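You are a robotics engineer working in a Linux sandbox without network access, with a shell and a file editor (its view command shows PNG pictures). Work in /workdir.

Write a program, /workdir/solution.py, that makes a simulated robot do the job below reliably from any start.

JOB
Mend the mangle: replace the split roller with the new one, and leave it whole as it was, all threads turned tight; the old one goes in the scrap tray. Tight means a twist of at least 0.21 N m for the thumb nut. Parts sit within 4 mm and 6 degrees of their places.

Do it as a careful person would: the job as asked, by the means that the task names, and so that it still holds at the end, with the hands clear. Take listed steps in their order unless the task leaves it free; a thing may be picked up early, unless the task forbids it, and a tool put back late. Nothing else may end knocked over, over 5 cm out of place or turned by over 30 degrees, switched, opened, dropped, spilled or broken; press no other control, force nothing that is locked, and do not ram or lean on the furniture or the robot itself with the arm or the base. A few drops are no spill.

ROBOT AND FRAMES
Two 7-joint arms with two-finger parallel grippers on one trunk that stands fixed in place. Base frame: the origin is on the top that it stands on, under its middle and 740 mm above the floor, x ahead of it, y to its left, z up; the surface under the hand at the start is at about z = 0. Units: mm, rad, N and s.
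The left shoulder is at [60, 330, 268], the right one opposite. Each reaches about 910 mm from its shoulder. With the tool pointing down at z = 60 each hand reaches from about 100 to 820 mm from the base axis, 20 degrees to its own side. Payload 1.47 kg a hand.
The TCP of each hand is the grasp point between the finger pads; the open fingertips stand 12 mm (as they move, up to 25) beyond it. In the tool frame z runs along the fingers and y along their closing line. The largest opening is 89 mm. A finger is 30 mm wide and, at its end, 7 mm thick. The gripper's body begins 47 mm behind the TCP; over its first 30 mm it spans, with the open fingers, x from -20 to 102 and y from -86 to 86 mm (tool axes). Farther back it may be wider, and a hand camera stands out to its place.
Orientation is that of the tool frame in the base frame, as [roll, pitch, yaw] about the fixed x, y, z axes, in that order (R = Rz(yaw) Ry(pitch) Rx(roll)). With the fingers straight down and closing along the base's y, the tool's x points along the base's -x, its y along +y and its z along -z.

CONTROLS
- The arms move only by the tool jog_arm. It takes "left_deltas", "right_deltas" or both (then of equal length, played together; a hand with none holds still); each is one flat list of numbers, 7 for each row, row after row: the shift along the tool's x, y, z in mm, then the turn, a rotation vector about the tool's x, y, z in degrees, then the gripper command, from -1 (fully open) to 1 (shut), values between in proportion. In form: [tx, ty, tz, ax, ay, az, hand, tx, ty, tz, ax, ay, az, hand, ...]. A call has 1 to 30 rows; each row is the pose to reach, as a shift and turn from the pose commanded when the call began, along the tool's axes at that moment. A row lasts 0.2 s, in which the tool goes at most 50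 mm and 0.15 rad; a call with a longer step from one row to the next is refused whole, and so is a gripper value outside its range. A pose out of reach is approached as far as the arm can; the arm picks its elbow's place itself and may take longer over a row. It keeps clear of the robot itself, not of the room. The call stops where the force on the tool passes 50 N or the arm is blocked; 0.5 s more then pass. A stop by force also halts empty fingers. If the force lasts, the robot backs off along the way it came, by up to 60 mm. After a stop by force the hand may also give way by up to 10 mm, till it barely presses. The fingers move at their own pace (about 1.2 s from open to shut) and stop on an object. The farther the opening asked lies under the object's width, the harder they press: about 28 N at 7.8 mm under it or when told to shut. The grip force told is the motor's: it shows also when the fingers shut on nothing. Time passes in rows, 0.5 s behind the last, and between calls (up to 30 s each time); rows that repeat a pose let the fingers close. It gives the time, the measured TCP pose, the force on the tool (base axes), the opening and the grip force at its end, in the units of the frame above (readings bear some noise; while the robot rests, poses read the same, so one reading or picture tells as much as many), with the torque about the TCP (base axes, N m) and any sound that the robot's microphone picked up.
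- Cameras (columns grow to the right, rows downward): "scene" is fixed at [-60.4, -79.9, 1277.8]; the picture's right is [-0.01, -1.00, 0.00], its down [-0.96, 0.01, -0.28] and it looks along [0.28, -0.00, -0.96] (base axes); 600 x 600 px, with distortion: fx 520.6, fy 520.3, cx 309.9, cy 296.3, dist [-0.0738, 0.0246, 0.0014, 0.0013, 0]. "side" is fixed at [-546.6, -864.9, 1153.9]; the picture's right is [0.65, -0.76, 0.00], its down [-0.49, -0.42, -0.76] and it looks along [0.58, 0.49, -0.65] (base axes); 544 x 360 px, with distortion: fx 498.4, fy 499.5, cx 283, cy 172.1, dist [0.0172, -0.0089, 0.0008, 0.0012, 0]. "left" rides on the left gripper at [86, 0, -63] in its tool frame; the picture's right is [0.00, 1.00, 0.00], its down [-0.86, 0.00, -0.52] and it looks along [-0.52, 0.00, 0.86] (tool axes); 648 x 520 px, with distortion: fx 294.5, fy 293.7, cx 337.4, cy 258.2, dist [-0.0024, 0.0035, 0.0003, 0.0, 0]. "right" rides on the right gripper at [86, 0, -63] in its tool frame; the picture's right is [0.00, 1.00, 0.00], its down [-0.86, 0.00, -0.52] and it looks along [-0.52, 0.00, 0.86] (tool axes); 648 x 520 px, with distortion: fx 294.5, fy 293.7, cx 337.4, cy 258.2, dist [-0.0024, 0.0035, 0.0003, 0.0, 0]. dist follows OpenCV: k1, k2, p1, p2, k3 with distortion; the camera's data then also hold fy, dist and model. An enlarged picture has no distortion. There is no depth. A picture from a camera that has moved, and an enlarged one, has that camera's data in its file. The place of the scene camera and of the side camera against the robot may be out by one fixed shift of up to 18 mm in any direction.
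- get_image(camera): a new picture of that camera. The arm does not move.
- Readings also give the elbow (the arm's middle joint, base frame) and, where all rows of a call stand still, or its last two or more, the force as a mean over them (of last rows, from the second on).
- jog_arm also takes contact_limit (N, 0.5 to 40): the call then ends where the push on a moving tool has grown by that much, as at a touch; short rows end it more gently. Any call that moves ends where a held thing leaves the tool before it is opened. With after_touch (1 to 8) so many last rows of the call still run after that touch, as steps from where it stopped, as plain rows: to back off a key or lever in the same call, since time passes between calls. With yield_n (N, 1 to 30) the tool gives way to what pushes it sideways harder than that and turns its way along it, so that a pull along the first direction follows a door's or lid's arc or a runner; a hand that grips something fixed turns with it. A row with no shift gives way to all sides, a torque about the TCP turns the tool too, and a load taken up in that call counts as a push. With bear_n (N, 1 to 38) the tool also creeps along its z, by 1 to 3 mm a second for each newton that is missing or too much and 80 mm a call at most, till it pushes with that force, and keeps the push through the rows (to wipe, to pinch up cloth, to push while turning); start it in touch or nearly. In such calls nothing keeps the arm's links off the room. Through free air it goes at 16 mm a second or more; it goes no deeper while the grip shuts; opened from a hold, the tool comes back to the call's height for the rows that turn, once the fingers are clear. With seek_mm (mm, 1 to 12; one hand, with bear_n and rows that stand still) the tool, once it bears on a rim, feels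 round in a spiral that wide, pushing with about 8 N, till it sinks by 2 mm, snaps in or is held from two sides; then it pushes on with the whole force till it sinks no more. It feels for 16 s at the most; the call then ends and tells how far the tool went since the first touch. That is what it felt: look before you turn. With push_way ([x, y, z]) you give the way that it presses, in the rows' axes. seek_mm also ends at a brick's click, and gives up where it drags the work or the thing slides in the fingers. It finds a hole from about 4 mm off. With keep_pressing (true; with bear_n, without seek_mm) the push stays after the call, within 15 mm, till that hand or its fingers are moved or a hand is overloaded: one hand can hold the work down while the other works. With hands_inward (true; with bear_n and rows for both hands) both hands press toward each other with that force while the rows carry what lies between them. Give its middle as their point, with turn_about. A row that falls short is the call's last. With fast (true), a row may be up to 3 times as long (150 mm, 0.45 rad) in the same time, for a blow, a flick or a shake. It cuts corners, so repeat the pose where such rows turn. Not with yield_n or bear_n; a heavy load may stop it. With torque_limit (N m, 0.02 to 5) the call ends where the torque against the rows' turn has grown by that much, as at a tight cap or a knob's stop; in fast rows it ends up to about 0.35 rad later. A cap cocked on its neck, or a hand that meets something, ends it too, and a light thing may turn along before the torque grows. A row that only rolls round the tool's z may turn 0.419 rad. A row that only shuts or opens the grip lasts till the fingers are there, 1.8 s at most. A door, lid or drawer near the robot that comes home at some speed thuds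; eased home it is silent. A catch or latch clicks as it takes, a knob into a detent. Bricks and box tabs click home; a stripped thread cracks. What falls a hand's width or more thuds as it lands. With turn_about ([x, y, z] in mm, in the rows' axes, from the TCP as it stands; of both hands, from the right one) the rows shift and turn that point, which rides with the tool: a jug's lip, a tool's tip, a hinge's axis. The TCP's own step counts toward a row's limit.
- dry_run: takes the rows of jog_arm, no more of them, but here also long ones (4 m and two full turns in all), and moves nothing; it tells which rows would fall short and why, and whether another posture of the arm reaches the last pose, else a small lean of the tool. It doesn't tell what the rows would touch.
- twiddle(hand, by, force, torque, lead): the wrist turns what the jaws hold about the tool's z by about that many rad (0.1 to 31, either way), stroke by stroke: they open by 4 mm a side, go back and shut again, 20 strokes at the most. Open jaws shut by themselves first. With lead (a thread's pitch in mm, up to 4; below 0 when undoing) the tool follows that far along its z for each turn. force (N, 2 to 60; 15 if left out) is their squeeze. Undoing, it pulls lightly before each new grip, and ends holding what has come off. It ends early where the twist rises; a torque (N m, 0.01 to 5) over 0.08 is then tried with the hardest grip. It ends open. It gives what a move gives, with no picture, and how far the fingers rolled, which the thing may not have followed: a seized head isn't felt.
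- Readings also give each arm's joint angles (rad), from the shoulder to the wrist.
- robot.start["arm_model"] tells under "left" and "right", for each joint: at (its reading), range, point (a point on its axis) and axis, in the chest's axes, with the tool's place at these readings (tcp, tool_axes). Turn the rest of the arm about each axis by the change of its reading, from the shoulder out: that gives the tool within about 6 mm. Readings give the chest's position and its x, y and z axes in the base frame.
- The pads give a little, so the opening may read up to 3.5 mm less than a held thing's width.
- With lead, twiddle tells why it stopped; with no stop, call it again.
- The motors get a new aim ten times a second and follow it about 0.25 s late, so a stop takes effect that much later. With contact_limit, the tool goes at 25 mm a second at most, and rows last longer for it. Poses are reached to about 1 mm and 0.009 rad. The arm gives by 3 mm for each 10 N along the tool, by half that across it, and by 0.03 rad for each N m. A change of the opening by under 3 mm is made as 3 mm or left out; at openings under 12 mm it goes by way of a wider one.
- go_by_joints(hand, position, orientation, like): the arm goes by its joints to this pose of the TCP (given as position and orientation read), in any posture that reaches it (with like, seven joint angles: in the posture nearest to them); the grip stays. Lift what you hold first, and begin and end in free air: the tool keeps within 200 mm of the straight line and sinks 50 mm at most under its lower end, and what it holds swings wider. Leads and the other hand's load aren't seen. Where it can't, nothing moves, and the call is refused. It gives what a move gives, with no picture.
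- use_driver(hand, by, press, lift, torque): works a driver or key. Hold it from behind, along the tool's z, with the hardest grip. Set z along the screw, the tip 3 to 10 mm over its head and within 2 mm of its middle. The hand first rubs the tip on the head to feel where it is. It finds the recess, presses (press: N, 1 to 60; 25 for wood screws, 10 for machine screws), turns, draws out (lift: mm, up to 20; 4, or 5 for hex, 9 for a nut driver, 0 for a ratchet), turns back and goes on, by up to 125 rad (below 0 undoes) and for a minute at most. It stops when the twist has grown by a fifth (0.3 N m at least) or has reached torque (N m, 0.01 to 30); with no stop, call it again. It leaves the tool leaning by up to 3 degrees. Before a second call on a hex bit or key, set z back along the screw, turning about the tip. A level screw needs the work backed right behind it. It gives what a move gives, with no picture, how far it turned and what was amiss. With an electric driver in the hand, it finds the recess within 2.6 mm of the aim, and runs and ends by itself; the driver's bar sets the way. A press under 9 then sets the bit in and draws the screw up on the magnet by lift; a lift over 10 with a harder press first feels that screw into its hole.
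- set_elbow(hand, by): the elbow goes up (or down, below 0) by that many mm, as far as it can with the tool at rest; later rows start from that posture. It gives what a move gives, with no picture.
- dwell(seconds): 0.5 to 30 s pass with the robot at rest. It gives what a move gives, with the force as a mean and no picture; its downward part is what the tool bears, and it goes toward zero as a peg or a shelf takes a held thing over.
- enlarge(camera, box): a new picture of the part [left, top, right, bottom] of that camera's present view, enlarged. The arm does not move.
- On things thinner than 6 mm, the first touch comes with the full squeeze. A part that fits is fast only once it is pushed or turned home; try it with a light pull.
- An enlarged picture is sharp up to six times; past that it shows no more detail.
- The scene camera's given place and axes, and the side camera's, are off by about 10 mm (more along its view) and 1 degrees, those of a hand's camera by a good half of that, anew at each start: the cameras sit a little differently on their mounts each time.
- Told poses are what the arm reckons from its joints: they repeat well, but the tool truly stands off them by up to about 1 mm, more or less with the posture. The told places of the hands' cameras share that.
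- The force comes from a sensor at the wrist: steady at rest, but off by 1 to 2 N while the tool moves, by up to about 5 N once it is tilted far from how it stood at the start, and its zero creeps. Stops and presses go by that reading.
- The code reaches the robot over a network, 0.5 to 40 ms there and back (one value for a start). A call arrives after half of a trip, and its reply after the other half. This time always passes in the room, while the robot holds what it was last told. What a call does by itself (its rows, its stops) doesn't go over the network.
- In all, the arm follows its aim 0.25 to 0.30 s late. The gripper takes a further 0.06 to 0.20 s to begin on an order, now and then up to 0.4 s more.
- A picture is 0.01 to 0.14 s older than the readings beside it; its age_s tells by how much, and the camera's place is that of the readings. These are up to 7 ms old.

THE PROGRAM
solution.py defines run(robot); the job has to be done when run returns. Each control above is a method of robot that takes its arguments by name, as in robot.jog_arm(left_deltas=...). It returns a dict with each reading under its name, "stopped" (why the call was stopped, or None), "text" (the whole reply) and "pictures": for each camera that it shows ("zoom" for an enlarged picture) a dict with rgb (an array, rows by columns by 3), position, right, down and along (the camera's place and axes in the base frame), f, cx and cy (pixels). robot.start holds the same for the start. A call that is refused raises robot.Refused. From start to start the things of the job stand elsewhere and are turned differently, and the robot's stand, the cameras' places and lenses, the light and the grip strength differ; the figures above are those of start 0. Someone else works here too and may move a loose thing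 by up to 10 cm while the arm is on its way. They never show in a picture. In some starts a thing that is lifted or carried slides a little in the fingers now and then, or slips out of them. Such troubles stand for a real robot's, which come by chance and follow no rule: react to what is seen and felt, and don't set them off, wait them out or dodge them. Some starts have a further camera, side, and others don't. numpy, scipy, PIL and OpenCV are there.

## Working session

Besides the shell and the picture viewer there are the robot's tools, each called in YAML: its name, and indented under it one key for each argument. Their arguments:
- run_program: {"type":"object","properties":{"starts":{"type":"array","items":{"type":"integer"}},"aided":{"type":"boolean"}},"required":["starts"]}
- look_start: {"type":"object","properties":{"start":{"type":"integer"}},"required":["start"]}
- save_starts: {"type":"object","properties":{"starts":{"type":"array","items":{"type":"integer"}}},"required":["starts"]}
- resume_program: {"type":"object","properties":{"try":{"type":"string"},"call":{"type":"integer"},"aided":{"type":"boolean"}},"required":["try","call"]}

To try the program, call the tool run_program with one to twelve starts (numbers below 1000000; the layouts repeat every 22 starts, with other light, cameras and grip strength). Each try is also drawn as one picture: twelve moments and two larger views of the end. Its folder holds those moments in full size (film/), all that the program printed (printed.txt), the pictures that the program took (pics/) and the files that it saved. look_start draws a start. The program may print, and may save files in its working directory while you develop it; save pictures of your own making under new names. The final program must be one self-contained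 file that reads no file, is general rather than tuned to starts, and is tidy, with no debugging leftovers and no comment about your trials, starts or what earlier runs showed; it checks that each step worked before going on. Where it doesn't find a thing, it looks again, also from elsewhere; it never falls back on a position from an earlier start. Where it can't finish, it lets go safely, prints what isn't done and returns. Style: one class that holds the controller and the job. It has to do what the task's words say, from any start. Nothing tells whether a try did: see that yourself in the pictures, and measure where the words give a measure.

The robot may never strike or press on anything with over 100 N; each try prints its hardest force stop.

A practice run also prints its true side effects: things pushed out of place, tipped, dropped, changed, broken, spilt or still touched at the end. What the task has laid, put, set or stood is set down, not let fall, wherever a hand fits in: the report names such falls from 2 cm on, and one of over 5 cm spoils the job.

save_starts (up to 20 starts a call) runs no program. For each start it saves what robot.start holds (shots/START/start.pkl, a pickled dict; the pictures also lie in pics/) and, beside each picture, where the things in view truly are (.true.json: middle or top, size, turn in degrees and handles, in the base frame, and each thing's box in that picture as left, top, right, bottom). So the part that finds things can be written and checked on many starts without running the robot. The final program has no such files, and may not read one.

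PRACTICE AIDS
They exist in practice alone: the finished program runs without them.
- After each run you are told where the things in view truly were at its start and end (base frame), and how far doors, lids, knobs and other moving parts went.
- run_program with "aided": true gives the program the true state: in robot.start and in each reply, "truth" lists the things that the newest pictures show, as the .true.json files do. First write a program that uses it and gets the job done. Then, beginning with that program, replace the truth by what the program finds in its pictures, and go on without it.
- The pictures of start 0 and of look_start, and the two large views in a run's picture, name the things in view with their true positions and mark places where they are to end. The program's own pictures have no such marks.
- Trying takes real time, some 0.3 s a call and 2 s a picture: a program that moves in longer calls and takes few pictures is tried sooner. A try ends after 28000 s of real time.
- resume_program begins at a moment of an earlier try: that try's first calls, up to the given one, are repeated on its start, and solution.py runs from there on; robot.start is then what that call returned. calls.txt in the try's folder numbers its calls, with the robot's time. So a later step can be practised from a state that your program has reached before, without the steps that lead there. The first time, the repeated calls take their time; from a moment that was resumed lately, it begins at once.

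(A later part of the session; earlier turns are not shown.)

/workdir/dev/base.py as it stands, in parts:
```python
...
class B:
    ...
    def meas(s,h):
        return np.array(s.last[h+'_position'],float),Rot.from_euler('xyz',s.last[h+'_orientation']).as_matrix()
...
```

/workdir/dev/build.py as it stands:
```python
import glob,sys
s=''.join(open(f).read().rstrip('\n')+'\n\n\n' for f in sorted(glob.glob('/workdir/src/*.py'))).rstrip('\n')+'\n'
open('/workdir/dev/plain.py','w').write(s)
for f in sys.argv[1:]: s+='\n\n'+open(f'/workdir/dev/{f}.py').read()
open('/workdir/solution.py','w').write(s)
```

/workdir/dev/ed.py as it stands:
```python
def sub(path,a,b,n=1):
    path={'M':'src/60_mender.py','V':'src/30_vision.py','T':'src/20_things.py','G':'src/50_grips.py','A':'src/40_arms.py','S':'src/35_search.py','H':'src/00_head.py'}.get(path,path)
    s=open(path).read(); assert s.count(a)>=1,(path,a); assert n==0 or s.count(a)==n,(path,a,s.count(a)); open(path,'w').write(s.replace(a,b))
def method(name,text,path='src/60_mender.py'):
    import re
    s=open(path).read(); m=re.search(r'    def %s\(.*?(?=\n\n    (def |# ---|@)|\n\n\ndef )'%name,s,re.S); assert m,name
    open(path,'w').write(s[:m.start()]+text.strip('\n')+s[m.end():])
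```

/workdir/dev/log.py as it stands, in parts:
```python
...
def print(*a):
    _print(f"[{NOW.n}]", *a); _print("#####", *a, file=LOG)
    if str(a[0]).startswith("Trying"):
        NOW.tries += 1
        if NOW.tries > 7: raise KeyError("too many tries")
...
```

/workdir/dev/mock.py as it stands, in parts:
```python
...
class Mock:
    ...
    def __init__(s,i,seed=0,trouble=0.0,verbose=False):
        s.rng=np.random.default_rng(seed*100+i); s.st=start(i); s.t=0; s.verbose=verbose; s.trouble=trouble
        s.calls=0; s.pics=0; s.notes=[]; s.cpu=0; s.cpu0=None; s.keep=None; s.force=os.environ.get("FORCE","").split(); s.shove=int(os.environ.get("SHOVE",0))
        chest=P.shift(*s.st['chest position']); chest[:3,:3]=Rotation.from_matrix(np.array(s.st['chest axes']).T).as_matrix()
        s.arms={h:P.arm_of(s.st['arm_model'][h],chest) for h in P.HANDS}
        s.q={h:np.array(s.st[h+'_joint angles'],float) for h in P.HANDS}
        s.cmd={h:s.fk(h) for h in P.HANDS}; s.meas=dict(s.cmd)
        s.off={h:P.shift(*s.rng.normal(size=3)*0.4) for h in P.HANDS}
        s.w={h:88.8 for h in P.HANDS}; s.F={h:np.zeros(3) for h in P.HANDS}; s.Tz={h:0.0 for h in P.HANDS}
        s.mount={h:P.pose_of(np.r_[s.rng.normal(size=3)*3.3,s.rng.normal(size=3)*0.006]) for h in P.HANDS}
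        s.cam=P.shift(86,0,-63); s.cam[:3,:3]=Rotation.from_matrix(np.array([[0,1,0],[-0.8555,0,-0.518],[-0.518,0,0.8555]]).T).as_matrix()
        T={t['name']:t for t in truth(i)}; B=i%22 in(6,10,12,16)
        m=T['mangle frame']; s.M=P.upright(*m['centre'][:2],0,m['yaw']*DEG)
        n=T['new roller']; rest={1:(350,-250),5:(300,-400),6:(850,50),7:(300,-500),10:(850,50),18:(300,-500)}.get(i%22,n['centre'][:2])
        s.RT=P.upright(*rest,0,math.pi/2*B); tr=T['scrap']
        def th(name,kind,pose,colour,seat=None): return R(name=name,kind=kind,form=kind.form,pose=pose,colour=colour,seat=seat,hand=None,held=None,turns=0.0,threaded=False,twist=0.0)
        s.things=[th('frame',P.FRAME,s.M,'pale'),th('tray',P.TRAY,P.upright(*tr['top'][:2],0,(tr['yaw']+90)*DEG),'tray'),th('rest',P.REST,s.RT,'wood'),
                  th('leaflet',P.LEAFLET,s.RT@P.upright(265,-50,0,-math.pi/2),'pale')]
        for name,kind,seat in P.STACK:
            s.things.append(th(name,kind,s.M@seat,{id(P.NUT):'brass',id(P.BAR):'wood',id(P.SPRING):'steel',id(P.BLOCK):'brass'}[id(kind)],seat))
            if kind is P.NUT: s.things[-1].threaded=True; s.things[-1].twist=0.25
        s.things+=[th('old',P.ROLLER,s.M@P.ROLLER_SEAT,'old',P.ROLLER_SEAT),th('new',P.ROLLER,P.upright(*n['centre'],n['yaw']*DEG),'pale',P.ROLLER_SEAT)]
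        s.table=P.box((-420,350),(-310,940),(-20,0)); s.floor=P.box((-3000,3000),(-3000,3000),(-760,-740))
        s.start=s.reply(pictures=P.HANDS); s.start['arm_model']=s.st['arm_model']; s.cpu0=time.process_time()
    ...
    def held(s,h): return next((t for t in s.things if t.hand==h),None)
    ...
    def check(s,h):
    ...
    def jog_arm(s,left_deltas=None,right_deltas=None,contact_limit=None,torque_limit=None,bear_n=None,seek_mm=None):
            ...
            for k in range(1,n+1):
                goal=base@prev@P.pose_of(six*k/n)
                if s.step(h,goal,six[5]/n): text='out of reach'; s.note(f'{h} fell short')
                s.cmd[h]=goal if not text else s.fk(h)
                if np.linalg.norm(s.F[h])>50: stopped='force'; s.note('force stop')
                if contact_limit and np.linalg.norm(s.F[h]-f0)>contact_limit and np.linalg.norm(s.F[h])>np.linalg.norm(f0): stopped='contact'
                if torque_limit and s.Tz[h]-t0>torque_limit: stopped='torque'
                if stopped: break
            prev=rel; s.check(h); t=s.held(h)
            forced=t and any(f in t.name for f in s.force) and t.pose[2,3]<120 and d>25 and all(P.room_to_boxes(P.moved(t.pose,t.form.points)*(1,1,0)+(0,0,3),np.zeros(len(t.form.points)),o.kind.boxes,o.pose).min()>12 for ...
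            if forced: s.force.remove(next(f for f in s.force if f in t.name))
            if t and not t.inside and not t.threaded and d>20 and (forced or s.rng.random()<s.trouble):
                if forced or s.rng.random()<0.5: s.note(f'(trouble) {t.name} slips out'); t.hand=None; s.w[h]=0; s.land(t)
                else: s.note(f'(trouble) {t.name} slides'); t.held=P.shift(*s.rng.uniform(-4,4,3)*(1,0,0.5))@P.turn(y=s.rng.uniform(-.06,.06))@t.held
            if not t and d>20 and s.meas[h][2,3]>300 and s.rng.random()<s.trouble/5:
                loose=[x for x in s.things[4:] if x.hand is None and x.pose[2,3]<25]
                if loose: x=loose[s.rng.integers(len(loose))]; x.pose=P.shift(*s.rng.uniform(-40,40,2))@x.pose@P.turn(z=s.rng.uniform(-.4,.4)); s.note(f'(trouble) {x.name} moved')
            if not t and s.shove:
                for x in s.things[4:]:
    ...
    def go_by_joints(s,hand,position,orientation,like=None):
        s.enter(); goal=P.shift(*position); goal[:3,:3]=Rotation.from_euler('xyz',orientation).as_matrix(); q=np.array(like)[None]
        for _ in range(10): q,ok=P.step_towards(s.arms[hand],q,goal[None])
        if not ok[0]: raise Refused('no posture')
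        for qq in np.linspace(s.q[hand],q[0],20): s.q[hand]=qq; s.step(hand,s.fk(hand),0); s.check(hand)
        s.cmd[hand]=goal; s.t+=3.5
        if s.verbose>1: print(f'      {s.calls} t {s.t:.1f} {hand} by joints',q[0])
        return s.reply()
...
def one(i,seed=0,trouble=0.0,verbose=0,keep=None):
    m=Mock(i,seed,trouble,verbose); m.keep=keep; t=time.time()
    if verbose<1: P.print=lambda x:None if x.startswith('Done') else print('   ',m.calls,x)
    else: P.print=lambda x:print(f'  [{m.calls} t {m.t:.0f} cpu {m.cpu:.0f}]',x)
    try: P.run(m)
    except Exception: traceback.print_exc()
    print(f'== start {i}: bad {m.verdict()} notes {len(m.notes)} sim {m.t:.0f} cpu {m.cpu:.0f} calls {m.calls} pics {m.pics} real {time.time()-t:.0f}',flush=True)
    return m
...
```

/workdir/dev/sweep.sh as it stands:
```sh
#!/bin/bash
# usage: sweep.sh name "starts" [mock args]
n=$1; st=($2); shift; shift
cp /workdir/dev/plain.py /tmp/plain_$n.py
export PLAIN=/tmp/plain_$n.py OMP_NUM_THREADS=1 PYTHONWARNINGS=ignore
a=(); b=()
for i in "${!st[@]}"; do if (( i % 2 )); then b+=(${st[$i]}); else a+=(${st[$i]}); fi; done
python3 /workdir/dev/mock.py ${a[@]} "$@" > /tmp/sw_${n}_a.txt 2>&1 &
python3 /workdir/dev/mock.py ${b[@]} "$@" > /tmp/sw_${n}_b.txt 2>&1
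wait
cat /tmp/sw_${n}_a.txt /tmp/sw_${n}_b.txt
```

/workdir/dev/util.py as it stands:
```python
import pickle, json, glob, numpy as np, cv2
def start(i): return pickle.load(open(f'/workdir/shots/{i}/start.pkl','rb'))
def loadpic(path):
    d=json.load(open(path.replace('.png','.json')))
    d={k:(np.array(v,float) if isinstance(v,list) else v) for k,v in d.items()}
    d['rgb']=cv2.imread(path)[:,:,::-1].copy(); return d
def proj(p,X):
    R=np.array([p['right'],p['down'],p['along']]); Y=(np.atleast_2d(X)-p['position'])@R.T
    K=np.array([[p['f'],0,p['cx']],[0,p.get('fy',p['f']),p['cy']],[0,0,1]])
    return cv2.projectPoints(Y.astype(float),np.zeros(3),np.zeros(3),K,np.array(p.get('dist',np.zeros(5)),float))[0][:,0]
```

```bash
cd /workdir; rm -rf /tmp/src_bak5; cp -r src /tmp/src_bak5; python3 - <<'E'
import sys,re; sys.path.insert(0,'dev')
from ed import *
sub('dev/mock.py',"s.calls=0; s.pics=0;","s.expo=0; s.high=0; s.J=0; s.calls=0; s.pics=0;")
sub('dev/mock.py',"            prev=rel; s.check(h); t=s.held(h)\n","            prev=rel; s.check(h); t=s.held(h)\n            if t and not t.inside and not t.threaded and not contact_limit: s.expo+=(s.meas[h][2,3]/280)**2; s.high+=s.meas[h][2,3]>320\n")
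sub('dev/mock.py',"s.cmd[hand]=goal; s.t+=3.5","s.cmd[hand]=goal; s.t+=3.5; s.J+=bool(s.held(hand)); s.expo+=40*bool(s.held(hand))")
sub('dev/mock.py',"real {time.time()-t:.0f}'","real {time.time()-t:.0f} expo {m.expo:.0f} high {m.high} J {m.J}'")
E
python3 dev/build.py; python3 -c "
import sys; sys.path.insert(0,'dev')
from util import start
print(start(0)['arm_model']['left']['range'])"; dev/sweep.sh A "2 3 5 7 8 9 10 11"
```

```text
[[-3.05433, 3.05433], [-2.02458, 2.05949], [-3.05433, 3.05433], [-0.05236, 3.15905], [-3.05433, 3.05433], [-1.65806, 3.10669], [-3.05433, 3.05433]]
== start 2: bad [] notes 0 sim 573 cpu 18 calls 342 pics 53 real 33 expo 269 high 49 J 1
   !! call 199 t 349 left link 6 hits new by 1.9
== start 5: bad [] notes 1 sim 610 cpu 20 calls 357 pics 53 real 36 expo 277 high 24 J 2
== start 8: bad [] notes 0 sim 600 cpu 16 calls 347 pics 53 real 31 expo 418 high 95 J 2
   !! call 191 t 336 right link 6 hits new by 2.2
   !! call 191 t 336 right link 6 hits new by 2.0
== start 10: bad [] notes 2 sim 636 cpu 19 calls 362 pics 53 real 34 expo 299 high 31 J 1
== start 3: bad [] notes 0 sim 595 cpu 17 calls 344 pics 53 real 33 expo 182 high 17 J 0
== start 7: bad [] notes 0 sim 601 cpu 17 calls 356 pics 53 real 32 expo 410 high 61 J 3
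== start 9: bad [] notes 0 sim 603 cpu 17 calls 352 pics 53 real 32 expo 414 high 115 J 1
== start 11: bad [] notes 0 sim 573 cpu 17 calls 343 pics 53 real 32 expo 268 high 29 J 2
```

```bash
cd /workdir; wc -l src/*.py; cat src/00_head.py src/10_solids.py src/20_things.py
```

```text
  108 src/00_head.py
   89 src/10_solids.py
  103 src/20_things.py
  175 src/30_vision.py
   94 src/35_search.py
  169 src/40_arms.py
  101 src/50_grips.py
  918 src/60_mender.py
 1757 total
"""Mend the mangle: strip it from the top, change the split roller, build it up again.

Lengths are in mm and angles in rad. Poses are 4 x 4 matrices in the robot's base frame. Parts are found
by fitting their shapes to the edges in the hand cameras' pictures; the arms' ways are tried on a model
of the robot and the table before they are driven.
"""
import itertools
import math
from types import SimpleNamespace as Record

import cv2
import numpy as np
from scipy.optimize import least_squares
from scipy.spatial import ConvexHull
from scipy.spatial.transform import Rotation

DEG = math.pi / 180
HANDS = ("left", "right")
UP = np.array([0.0, 0.0, 1.0])


# ---------------------------------------------------------------------------------------------- poses

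def shift(x=0.0, y=0.0, z=0.0):
    pose = np.eye(4)
    pose[:3, 3] = x, y, z
    return pose


def turn(x=0.0, y=0.0, z=0.0):
    """Pose of a rotation vector."""
    pose = np.eye(4)
    pose[:3, :3] = cv2.Rodrigues(np.array([x, y, z], float))[0]
    return pose


def inverse(pose):
    back = np.eye(4)
    back[:3, :3] = pose[:3, :3].T
    back[:3, 3] = -pose[:3, :3].T @ pose[:3, 3]
    return back


def pose_of(six):
    return shift(*six[:3]) @ turn(*six[3:])


def six_of(pose):
    return np.concatenate([pose[:3, 3], Rotation.from_matrix(pose[:3, :3]).as_rotvec()])


def moved(pose, points):
    return np.asarray(points, float) @ pose[:3, :3].T + pose[:3, 3]


def raised(pose, by):
    return shift(z=by) @ pose


def heading(pose):
    return math.atan2(pose[1, 0], pose[0, 0])


def tilt(pose):
    return math.acos(np.clip(pose[2, 2], -1, 1))


def wrapped(angle):
    return (angle + math.pi) % (2 * math.pi) - math.pi


def upright(x, y, z, yaw):
    return shift(x, y, z) @ turn(z=yaw)


def hanging(x, y, z, yaw):
    """Tool pose with the fingers straight down and the camera's side towards the heading yaw."""
    return upright(x, y, z, yaw) @ turn(x=math.pi)


def gap(a, b):
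    """Distance and angle between two poses."""
    six = six_of(inverse(a) @ b)
    return np.linalg.norm(six[:3]), np.linalg.norm(six[3:])


def between(start, goal, share, turn_share):
    six = six_of(inverse(start) @ goal)
    return start @ pose_of(np.r_[six[:3] * share, six[3:] * turn_share])


def straight(start, goal, step=45.0):
    """Poses along the straight way from start to goal, each within one row of the one before."""
    six = six_of(inverse(start) @ goal)
    count = max(1, math.ceil(np.linalg.norm(six[:3]) / step), math.ceil(np.linalg.norm(six[3:]) / 0.14))
    return [start @ pose_of(six * (index + 1) / count) for index in range(count)]


def adjoint(pose):
    """Carries a small shift and turn from a pose's own axes into the axes that the pose is given in."""
    rotation = pose[:3, :3]
    return np.block([[rotation, cross_matrix(pose[:3, 3]) @ rotation], [np.zeros((3, 3)), rotation]])


def cross_matrix(v):
    return np.array([[0, -v[2], v[1]], [v[2], 0, -v[0]], [-v[1], v[0], 0]])


# --------------------------------------------------------------------------------------------- shapes

def solid(points, colour="any"):
    """Convex body with its face planes, and its edges with the normals of the faces beside them."""
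    points = np.asarray(points, float)
    hull = ConvexHull(points)
    edges = []
    for face, neighbours in enumerate(hull.neighbors):
        for corner, other in enumerate(neighbours):
            normals = hull.equations[[face, other], :3]
            if face < other and normals[0] @ normals[1] < 0.99999:
                edges.append((points[np.delete(hull.simplices[face], corner)], normals))
    corners = points[hull.vertices]
    middle = (corners.min(0) + corners.max(0)) / 2
    return Record(corners=corners, planes=np.unique(hull.equations.round(6), axis=0), edges=edges, middle=middle,
                  radius=np.linalg.norm(corners - middle, axis=1).max(), colour=colour)


def box(xs, ys, zs, colour="any", ease=0.0):
    """Box between two values of each coordinate, its edges rounded with the radius ease."""
    corners = np.array(list(itertools.product(xs, ys, zs)), float)
    if ease:
        outward = np.sign(corners - corners.mean(0))
        bulges = np.r_[np.eye(3), (1 - np.eye(3)) / math.sqrt(2)]
        corners = ((corners - ease * outward)[:, None] + ease * outward[:, None] * bulges).reshape(-1, 3)
    return solid(corners, colour)


def rod(radius, ends, colour="any", axis=2, at=(0, 0), sides=36):
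    """Cylinder along a coordinate axis; at holds its other two coordinates."""
    ring = [(at[0] + radius * math.cos(a), at[1] + radius * math.sin(a)) for a in np.arange(sides) * 2 * math.pi / sides]
    return solid([(*point[:axis], end, *point[axis:]) for point in ring for end in ends], colour)


def depth_in(body, points):
    """How far points lie inside a convex body; below 0 outside."""
    return -(points @ body.planes[:, :3].T + body.planes[:, 3]).max(1)


def shape(solids, spacing, bores=()):
    """A thing made of convex bodies, with points along its edges. A bore (x, y, z, radius) adds the rim of a hole
    in a top face."""
    marks = []
    for body in solids:
        found = []
        for (a, b), normals in body.edges:
            length = np.linalg.norm(b - a)
            count = round(length / spacing + 0.3)
            for share in (np.arange(count) + 0.5) / count:
                found.append([a + share * (b - a), (b - a) / length, *normals])
        found = np.array(found)
        for other in solids:
            if other is not body:
                found = found[depth_in(other, found[:, 0]) < -0.05]
        marks.append(found)
    for x, y, z, radius in bores:
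        marks.append([[(x + radius * math.cos(a), y + radius * math.sin(a), z), (-math.sin(a), math.cos(a), 0), UP, UP]
                      for a in np.arange(16) * math.pi / 8])
    marks = np.concatenate(marks)
    bend = (marks[:, 2] * marks[:, 3]).sum(1)
    return Record(solids=solids, points=marks[:, 0], tangents=marks[:, 1], normals=marks[:, 2:],
                  sharp=(bend < 0.5) | (bend > 0.99999), corners=np.concatenate([body.corners for body in solids]))


def outposts_of(form, count=40):
    """Points of a shape that lie as far from each other as they can."""
    points = np.r_[form.corners, form.points]
    chosen, apart = [], np.linalg.norm(points - points.mean(0), axis=1)
    for _ in range(count):
        chosen.append(points[apart.argmax()])
        apart = np.linalg.norm(points[:, None] - chosen, axis=2).min(1)
    return np.array(chosen)


def joined(things):
    """One shape made of several, given as (shape, pose)."""
    solids = []
    for form, pose in things:
        for body in form.solids:
            normals = body.planes[:, :3] @ pose[:3, :3].T
            solids.append(Record(planes=np.c_[normals, body.planes[:, 3] - normals @ pose[:3, 3]], radius=body.radius,
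                                 middle=moved(pose, body.middle), corners=moved(pose, body.corners), colour=body.colour))
    return Record(solids=solids, corners=np.concatenate([body.corners for body in solids]),
                  points=np.concatenate([moved(pose, form.points) for form, pose in things]),
                  tangents=np.concatenate([form.tangents @ pose[:3, :3].T for form, pose in things]),
                  normals=np.concatenate([form.normals @ pose[:3, :3].T for form, pose in things]),
                  sharp=np.concatenate([form.sharp for form, _ in things]))


def frame_shape():
    """The mangle's frame with the crank roller: x runs along the rollers, the origin lies on the table."""
    solids = [box((-140, 140), (-70, 70), (0, 12), "blue", ease=2.5), rod(22, (-99.7, 99.7), None, axis=0, at=(0, 85)),
              solid([(x, y, z) for x in (-112, 112) for y, z in ((-42, 39), (42, 39), (0, 56))], None)]
    for end in (1, -1):
        faces = (112 * end, 128 * end)
        solids.append(rod(2.95, (202, 234), None, at=(120 * end, 20 * end), sides=16))
        solids.append(solid([(x, y, z) for x in faces for y, z in ((-60, 12), (60, 12), (-42, 79), (42, 79))], "blue"))
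        for side in (1, -1):
            cheek = [(x, side * y, z) for x in faces for y in (7, 33.5) for z in (110, 199)]
            top = [(x, side * y, 202) for x in (112.4 * end, 127.6 * end) for y in (8.8, 30)]
            haunch = [(x, side * y, z) for x in faces for y, z in ((7, 79), (42, 79), (33.5, 110), (7, 110))]
            solids += [solid(cheek + top, "blue"), solid(haunch, "blue")]
    return shape(solids, 4)


def spring_shape():
    stations = [0, 11, 28, 45, 62, 80, 104, 128]
    solids = [box((-11, 11), (-7.5, 7.5), (7.4, 22.5), ease=0.5)]
    for end, (inner, outer) in itertools.product((1, -1), zip(stations[1:], stations[2:])):
        thickness = 3 * (1 + (outer <= 80) + (outer <= 45))
        solids.append(solid([(end * x, y, 12.5 * max(0, 1 - (x / 104) ** 2) + z)
                             for x in (inner, outer) for y in (-5.9, 5.9) for z in (0, thickness)]))
    return shape(solids, 2.5)


def roller_shape(colour):
    return shape([rod(22, (-99.7, 99.7), colour, axis=0), rod(15.8, (-109.5, 109.5), None, axis=0),
                  rod(6.1, (-136, 136), None, axis=0, sides=16)], 4)


def tray_shape():
    """Only the tray's floor and rim show edges; its walls hide what is behind them."""
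    def walls(heights, corner):
        return [*(box((corner - 154, 154 - corner), (53 * side, 54 * side), heights, None) for side in (1, -1)),
                *(box((153 * end, 154 * end), (corner - 54, 54 - corner), heights, None) for end in (1, -1))]

    form = shape([box((-151, 151), (-51, 51), (0, 5), "pale"), *walls((25.5, 26), 6)], 5)
    form.solids += walls((0, 25.5), 0)
    return form


def finger_shape(opening):
    """What the fingers hide from the hand's camera, in the tool's frame."""
    half, tip = opening / 2, fingertip(opening)
    joints = ((16.5, -0.7, 8.5, -30, 1), (17, -0.7, 15, -62, -20), (20, -4, 30, -85, -48))
    fingers = [box((-x, x), (side * (half + inner), side * (half + outer)), (tip + back, tip + front))
               for x, inner, outer, back, front in joints for side in (1, -1)]
    return Record(solids=[*fingers, box((-20, 20), (-50, 50), (-60, -46))])


def fingertip(opening):
    """How far the fingertips stand beyond the TCP."""
    return math.sqrt(55 ** 2 - (opening / 2 - 9) ** 2) - 30


def kind_of(form, levels, repeat=math.pi, extra=(), tumbles=(), **facts):
    """A kind of thing. It is looked for in slices at the levels, and looks the same after a turn by repeat.
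    The boxes round its bodies, and the extra ones, are what the arms keep clear of. Its rests are the poses in
    which it can lie on the table: upright, and after each of the tumbles (degrees about its x and y)."""
    boxes = np.array([(body.corners.min(0), body.corners.max(0)) for body in (*form.solids, *extra)])
    turns = [turn(*np.radians(tumble)) for tumble in ((0, 0), *tumbles)]
    rests = [raised(pose, -moved(pose, form.corners)[:, 2].min()) for pose in turns]
    return Record(form=form, levels=levels, repeat=repeat, boxes=boxes, rests=rests, outposts=outposts_of(form), **facts)


# A part is gripped at its width, at the height pinch over its origin, which then lies depth beyond the TCP. The
# camera's side of the hand points to one of its headings. It enters the mangle with its origin at the height entry.
FRAME = kind_of(frame_shape(), (6, 150, 210), extra=[box((-205, 205), (-20, 20), (15, 105))])
NUT = kind_of(shape([rod(14.9, (5, 17)), rod(8.2, (0, 5))], 2, bores=[(0, 0, 17, 2.7)]), (11,), repeat=0,
              tumbles=((90, 0), (180, 0)), width=30, weight=0.6, pinch=11, depth=17, headings=(0,), along=0, entry=234, play=0.5)
BAR = kind_of(shape([box((-104, 104), (-18, 18), (0, 16), "wood", ease=1.75),
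                     *(box((101.1 * end, 139 * end), (-33, 33), (0, 16), "wood") for end in (1, -1))],
                    3, bores=[(120, 20, 16, 3.55), (-120, -20, 16, 3.55)]), (8,),
              width=36, weight=1.6, pinch=8, depth=19, headings=(0, math.pi), along=32, entry=234, play=0.6)
SPRING = kind_of(spring_shape(), (2, 8, 14), tumbles=((90, 0),),
                 width=15, weight=1.35, pinch=15, depth=16, headings=(0, math.pi), along=0, entry=202, play=1.2)
BLOCK = kind_of(shape([box((-9.1, 9.1), (-5.8, 5.8), (0, 43.8), ease=0.5), box((-14.4, -9.1), (-14.9, 14.9), (20, 44), ease=0.5),
                       box((9.1, 14.6), (-14.9, 14.9), (20, 52), ease=0.5)], 1.5), (10, 35), repeat=2 * math.pi,
                tumbles=((90, 0), (-90, 0), (0, 90), (0, -90), (0, -161.2)), width=29, weight=1.3, pinch=38, depth=18,
                headings=(math.pi / 2, -math.pi / 2), along=0, entry=202, play=1.2)
ROLLER = kind_of(roller_shape("pale"), (0,),
                 width=44, weight=6.0, pinch=0, depth=12, headings=(0, math.pi), along=0, entry=208, play=2.2)
TRAY = kind_of(tray_shape(), (3,))
REST = kind_of(shape([box((-130, 130), (-30, 30), (0, 8), "wood"),
                      *(box((114 * end, 126 * end), (-20, 20), (8, 37), "wood") for end in (1, -1))], 5), (6,))
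LEAFLET = kind_of(shape([solid([(x, y + thick, z) for x in (-211, 211) for y, z in ((-97, 0), (56, 261)) for thick in (0, 2)],
                               "pale")], 8), (25, 130, 240), repeat=2 * math.pi)
LEAFLET.boxes = np.array([((-215, 0.59 * z - 102, 0), (215, 102, z + 45)) for z in range(0, 265, 45)])

STACK = (("first thumb nut", NUT, upright(120, 20, 218, 0)),
         ("second thumb nut", NUT, upright(-120, -20, 218, math.pi)),
         ("top bar", BAR, shift(z=202)),
         ("leaf spring", SPRING, shift(z=178)),
         ("first bearing block", BLOCK, shift(120, 0, 134)),
         ("second bearing block", BLOCK, upright(-120, 0, 134, math.pi)))
ROLLER_SEAT = shift(z=128.6)
TRAY_SEAT = shift(z=26)
BLOCK_LEAN = shift(z=20) @ turn(y=-2 * DEG) @ shift(z=-20)  # swings a block's foot outward, past the roller's collar
THREAD_TURNS, THREAD_PITCH = 6.0, 1.0
TIGHT_TWIST, WANTED_TWIST = 0.21, 0.28
```

```bash
cd /workdir; cat src/40_arms.py src/50_grips.py
```

```text
# ----------------------------------------------------------------------------------------------- arms

# Capsules round the right arm with its joints at zero, from the shoulder; the left arm is its mirror image.
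LINK_CAPSULES = ((0, (0, 0, -215), (0, 0, 0), 54), (1, (0, 0, 0), (0, 80, 0), 54), (1, (0, 85, 0), (0, 85, 125), 48),
                 (1, (0, 40, 125), (0, 0, 125), 48), (1, (0, 0, 175), (0, 0, 225), 48), (2, (52, 10, 293), (52, -80, 293), 52),
                 (3, (26, -90, 330), (-25, -90, 400), 46), (3, (-25, -45, 400), (-25, 0, 400), 48),
                 (3, (-25, 0, 450), (-25, 0, 500), 47), (4, (-25, -55, 555), (-25, -65, 635), 42),
                 (5, (-25, 15, 635), (-101, 0, 625), 45), (5, (-101, 0, 670), (-101, 0, 720), 44))
SWIVELS = (0.0, 0.7, -0.7, 1.3, -1.3)
MAST_CAPSULES = (((0, 0, 30), (0, 0, 60), 52), ((-70, 0, 110), (60, 0, 110), 34), ((-10, 0, 135), (-165, 0, 650), 29),
                 ((-140, 0, 720), (-100, 0, 830), 90))


def balls_along(start, end, radius):
    count = math.ceil(math.dist(start, end) / (1.1 * radius)) + 1
    return [(*centre, radius) for centre in np.linspace(start, end, count)]


def hand_balls(opening):
    """Rows of x, y, z, radius that cover the gripper and its camera, in the tool's frame."""
    half, tip = opening / 2, fingertip(opening)
    balls = [(0, 0, -128, 40), (0, 0, -67, 20), (86, 0, -64, 17), (74, 0, -92, 14), (58, 0, -120, 14)]
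    for side in (1, -1):
        balls += [(0, side * 18, -100, 36), (0, side * 30, -67, 20), (0, side * (half + 22), tip - 70, 20)]
        balls += [(x, side * (half + 7), tip - 38, 8) for x in (-8, 8)]
        balls += [(x, side * (half + 3.5), tip - back, 3.5) for x in (-11.5, 0, 11.5) for back in (3.5, 18)]
    return np.array(balls)


def link_poses(arm, angles):
    """For rows of joint angles: how each of the seven links has moved from where it is with all joints at zero."""
    angles = np.asarray(angles, float)[..., None, None]
    links = np.eye(4) + np.sin(angles) * arm.twists + (1 - np.cos(angles)) * (arm.twists @ arm.twists)
    for joint in range(1, 7):
        links[..., joint, :, :] = links[..., joint - 1, :, :] @ links[..., joint, :, :]
    return links


def twists_of(points, axes):
    twists = np.zeros((7, 4, 4))
    for twist, point, axis in zip(twists, points, axes):
        twist[:3, :3] = cross_matrix(axis)
        twist[:3, 3] = np.cross(point, axis)
    return twists


def arm_of(model, chest):
    """The robot's own arm model, turned back to where all joints stand at zero."""
    points, axes = moved(chest, model["point"]), np.array(model["axis"], float) @ chest[:3, :3].T
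    axes /= np.linalg.norm(axes, axis=1)[:, None]
    tool = shift(*model["tcp"])
    tool[:3, :3] = Rotation.from_matrix(np.array(model["tool_axes"]).T).as_matrix()
    links = link_poses(Record(twists=twists_of(points, axes)), -np.array(model["at"]))
    points = np.array([moved(link, point) for link, point in zip(links, points)])
    axes = np.einsum("nij,nj->ni", links[:, :3, :3], axes)
    mirror = round(axes[0, 2])
    balls = np.array([(link, *ball) for link, *capsule in LINK_CAPSULES for ball in balls_along(*capsule)])
    balls[:, 1:4] = balls[:, 1:4] * (1, mirror, 1) + points[1]
    limits = np.array(model["range"], float).T + [[0.06], [-0.06]]
    limits[0, 3] = 0.62  # short of the stretched elbow
    return Record(points=points, axes=axes, twists=twists_of(points, axes), tool=links[6] @ chest @ tool, limits=limits,
                  shoulder=points[1], mirror=mirror, balls=balls)


def arm_balls(arm, angles, carried):
    """The balls of an arm at rows of joint angles, with the carried ones that are given in the tool's frame."""
    balls = np.r_[arm.balls, np.c_[np.full(len(carried), 6), moved(arm.tool, carried[:, :3]), carried[:, 3]]]
    links, owners = link_poses(arm, angles), balls[:, 0].astype(int)
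    centres = [balls[owners == link, 1:4] @ np.swapaxes(links[..., link, :3, :3], -1, -2) + links[..., link, None, :3, 3]
               for link in range(7)]
    return Record(centres=np.concatenate(centres, axis=-2), radii=balls[:, 4], links=owners)


def room_to_boxes(centres, radii, boxes, pose):
    """Distance from balls to the nearest of some boxes; it is exact only where it is small."""
    def distance(points, low, high):
        return np.linalg.norm(np.maximum(np.maximum(low - points, points - high), 0), axis=-1)

    local = moved(inverse(pose), centres)
    room = distance(local, boxes[:, 0].min(0), boxes[:, 1].max(0))
    near = room - radii < 40
    room[near] = distance(local[near][:, None], boxes[:, 0], boxes[:, 1]).min(1)
    return room - radii


def room_to_balls(centres, radii, others, other_radii):
    """Least distance between two sets of balls, for each row of them."""
    squares = (centres ** 2).sum(-1)[..., None] + (others ** 2).sum(-1)[..., None, :] - 2 * centres @ np.swapaxes(others, -1, -2)
    return (np.sqrt(np.maximum(squares, 0)) - radii[:, None] - other_radii).min((-1, -2))


def step_towards(arm, angles, goals):
    """One step of least joint motion, as the robot takes it, and whether the goals were all but reached before it."""
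    links = link_poses(arm, angles)
    tools = links[:, 6] @ arm.tool
    axes = np.einsum("njab,jb->nja", links[:, :, :3, :3], arm.axes)
    points = np.einsum("njab,jb->nja", links[:, :, :3, :3], arm.points) + links[:, :, :3, 3]
    slopes = np.concatenate([np.cross(axes, tools[:, None, :3, 3] - points) / 300, axes], axis=2)
    turns = Rotation.from_matrix(goals[:, :3, :3] @ np.swapaxes(tools[:, :3, :3], 1, 2)).as_rotvec()
    miss = np.c_[(goals[:, :3, 3] - tools[:, :3, 3]) / 300, turns]
    step = (slopes @ np.linalg.solve(np.swapaxes(slopes, 1, 2) @ slopes + 1e-4 * np.eye(6), miss[..., None]))[..., 0]
    step *= 0.4 / np.maximum(np.abs(step).max(1, keepdims=True), 0.4)
    return angles + step, np.abs(miss).max(1) < 0.01


def within_limits(arm, angles):
    return ((angles > arm.limits[0]) & (angles < arm.limits[1])).all(-1)


def follow(arm, starts, paths):
    """The joint angles along paths of tool poses, and which of the poses are reached."""
    longest = max(map(len, paths))
    paths = np.array([[*path, *[path[-1]] * (longest - len(path))] for path in paths])
    angles, trace = np.broadcast_to(starts, (len(paths), 7)), []
    for goals in np.swapaxes(paths, 0, 1):
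        for _ in range(3):
            angles, reached = step_towards(arm, angles, goals)
        trace.append((angles, reached & within_limits(arm, angles)))
    return [np.stack(column, axis=1) for column in zip(*trace)]


def postures(arm, goals, swivel):
    """Elbow-up joint angles for tool poses, with the elbow swung sideways by about the swivel, and which are reached."""
    goals = np.array(goals)
    angles = np.tile([0.0, 0.0, 0.0, 1.6, 0.0, 1.54, 0.0], (len(goals), 1))
    angles[:, 0] = arm.mirror * np.arctan2(goals[:, 1, 3] - arm.shoulder[1], goals[:, 0, 3] - arm.shoulder[0]) + swivel
    angles[:, 2] = -swivel
    rolls = np.swapaxes(link_poses(arm, angles)[:, 6] @ arm.tool, 1, 2) @ goals
    angles[:, 6] = np.arctan2(rolls[:, 1, 0], rolls[:, 0, 0]) * (arm.axes[6] @ arm.tool[:3, 2])
    for _ in range(12):
        angles, reached = step_towards(arm, angles, goals)
    angles[:, 6] = wrapped(angles[:, 6])
    return angles, reached & within_limits(arm, angles)


def awkwardness(arm, angles):
    """About how many seconds of detour it is worth to avoid a posture."""
    spare = np.minimum(angles - arm.limits[0], arm.limits[1] - angles).min(-1)
    return 2.5 * np.maximum(np.abs(angles[..., 2]) - 0.5, 0) ** 2 + 8 * np.maximum(0.3 - spare, 0)


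def routes(arm, start, goal):
    """Ways of the tool from start to goal: up, round the arm's base and down, with the hand turning either way."""
    offsets = np.array([start[:2, 3], goal[:2, 3]]) - arm.shoulder[:2]
    radii, bearings = np.hypot(*offsets.T), np.arctan2(offsets[:, 1], offsets[:, 0])
    change = Rotation.from_matrix(goal[:3, :3] @ start[:3, :3].T)
    yaw = wrapped(2 * math.atan2(*change.as_quat()[2:]))
    lean = (Rotation.from_rotvec(-yaw * UP) * change).as_rotvec()
    length = math.hypot(radii[1] - radii[0], radii.max() * (bearings[1] - bearings[0]))
    lowest = max(start[2, 3], goal[2, 3])
    found = []
    for height, (up, down), swing in itertools.product({lowest, max(lowest, 335), max(lowest, 400)}, ((0, 1), (0.3, 0.7), (0, 0.3), (0.7, 1)),
                                                       (yaw, yaw - math.copysign(2 * math.pi, yaw))):
        knots = np.array([(0, start[2, 3]), (up, height), (down, height), (1, goal[2, 3])])
        stops = [knots[-1:]]
        for a, b in zip(knots[-2::-1], knots[:0:-1]):
            share, rise = b - a
            rows = max(math.hypot(share * length, rise) / 44, share * (abs(swing) + np.linalg.norm(lean)) / 0.14)
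            stops.insert(0, np.linspace(a, b, math.ceil(rows), endpoint=False))
        shares, heights = np.concatenate([knots[:1], np.concatenate(stops)[1:-1], knots[-1:]])[1:].T
        path = np.tile(np.eye(4), (len(shares), 1, 1))
        spins = Rotation.from_rotvec(np.outer(shares, swing * UP)) * Rotation.from_rotvec(np.outer(shares, lean))
        radius, bearing = np.interp(shares, (0, 1), radii), np.interp(shares, (0, 1), bearings)
        path[:, :3, :3] = spins.as_matrix() @ start[:3, :3]
        path[:, :3, 3] = np.c_[arm.shoulder[0] + radius * np.cos(bearing), arm.shoulder[1] + radius * np.sin(bearing), heights]
        found.append(list(path))
    return found


# ---------------------------------------------------------------------------------------------- grips

def grips_of(kind, tilted):
    """Tool poses in a part's own frame with what each costs: the plain ones, or also those that lean along the part."""
    pitches = np.array([0, 12, -12, 24, -24, 36, 48]) * DEG if tilted else (0,)
    offsets = (0, -18, -36, 18) if tilted and kind is ROLLER else (0,)
    return [(hanging(0, 0, kind.pinch, yaw) @ shift(x=kind.along + offset) @ turn(y=pitch) @ shift(z=-kind.depth - 10 * abs(pitch)),
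             6 * abs(pitch) + abs(offset) / 9) for yaw, pitch, offset in itertools.product(kind.headings, pitches, offsets)]


def is_workable(kind, tool, room):
    """Whether a hand points down enough to work on the table, with its closing line level and some room under it."""
    if tool[2, 2] > -0.55 or abs(tool[2, 1]) > 0.1:
        return False
    balls = hand_balls(kind.width)
    return (moved(tool, balls[:, :3])[:, 2] - balls[:, 3]).min() > room


def best_rest(kind, grip, room=-3.5):
    """The most upright way in which a part can be set down with a grip."""
    return min(kind.rests, key=lambda rest: tilt(rest) + 10 * (not is_workable(kind, rest @ grip, room)))


def righting_grips(kind, pose):
    """Tool poses in the frame of a toppled part. Those cost least with which it can be set down most upright.
    The spring can't be: it is taken by the clip's top and bottom, and goes into the mangle from a level hand."""
    if kind is SPRING:
        lying = shift(z=kind.pinch) @ turn(x=-math.pi / 2)
        return [(lying @ hanging(0, 0, 0, yaw) @ turn(y=pitch) @ shift(z=-19.5 - 14 * abs(pitch)), 6 * abs(pitch))
                for pitch, yaw in itertools.product(np.radians([0, 15, -15, 30]), kind.headings)]
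    grips = []
    for yaw, pitch in itertools.product(np.arange(4) * 90 * DEG, np.arange(5, 360, 10) * DEG):
        centred = hanging(0, 0, kind.pinch - 3 * (kind is BLOCK), yaw) @ turn(y=pitch)
        for offset, depth in itertools.product((0, 5, 11), (20, 22.5)) if (pose @ centred)[2, 0] > -0.1 else ():
            grip = centred @ shift(x=offset, z=-depth)
            if is_workable(kind, pose @ grip, 1.5):
                grips.append((grip, 15 * tilt(best_rest(kind, grip, -1)) + offset / 10 + (depth - 20) / 2))
    return sorted(grips, key=lambda entry: entry[1])


def same_poses(kind, pose, tilted):
    """The poses that a round part may as well be said to have, with what it costs to take it so."""
    if kind is NUT:
        return [(pose @ turn(z=angle), 0) for angle in np.arange(12) * 30 * DEG]
    if kind is ROLLER and tilted:
        return [(pose @ turn(x=angle), 6 * abs(angle)) for angle in np.arange(-4, 5) * 8 * DEG]
    return [(pose, 0)]


def aligned(kind, pose, like):
    """A round part's pose, spun about its own axis to be most like another."""
    if kind is NUT:
        return pose @ turn(z=heading(inverse(pose) @ like))
    return pose


def is_near(kind, a, b, distance, angle):
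    apart = gap(a, aligned(kind, b, a))
    return apart[0] < distance and apart[1] < angle


def same_seats(kind, seat):
    """The poses that are as good as a part's seat."""
    return [seat @ turn(z=angle) for angle in np.arange(0, 6.2, kind.repeat or 30 * DEG)]


def backed(tool, by):
    """A tool pose drawn back as steeply as the fingers slide along what lies between them."""
    way = UP - tool[2, 1] * tool[:3, 1] - tool[2, 1] ** 2 * tool[:3, 2]
    return shift(*way * by / np.linalg.norm(way)) @ tool


def is_long(kind):
    return bool(kind.boxes[:, 1, 0].max() > 100)


def hover_height(kind):
    """The height of a part's origin at which it passes clear over the studs."""
    return 254 - kind.boxes[:, 0, 2].min()


def thread_height(turns):
    """How far a nut stands over its seat after so many turns of undoing."""
    return np.clip(turns, 0, THREAD_TURNS) * THREAD_PITCH


def viewpoint(target, yaw, height):
    """The hanging tool pose at a height from which the hand's camera looks at a point."""
    return hanging(target[0], target[1], height, yaw) @ shift(x=0.6 * (height + 63 - target[2]) - 86)


def travel_time(start, goal):
    distance, angle = gap(start, goal)
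    return max(distance / 220, angle / 0.7)


def crowding(room, wanted):
    """Cost of a narrow place; endless where there is no room."""
    return np.where(room > 0, 4 * np.maximum(1 - room / wanted, 0) ** 2, np.inf)
```

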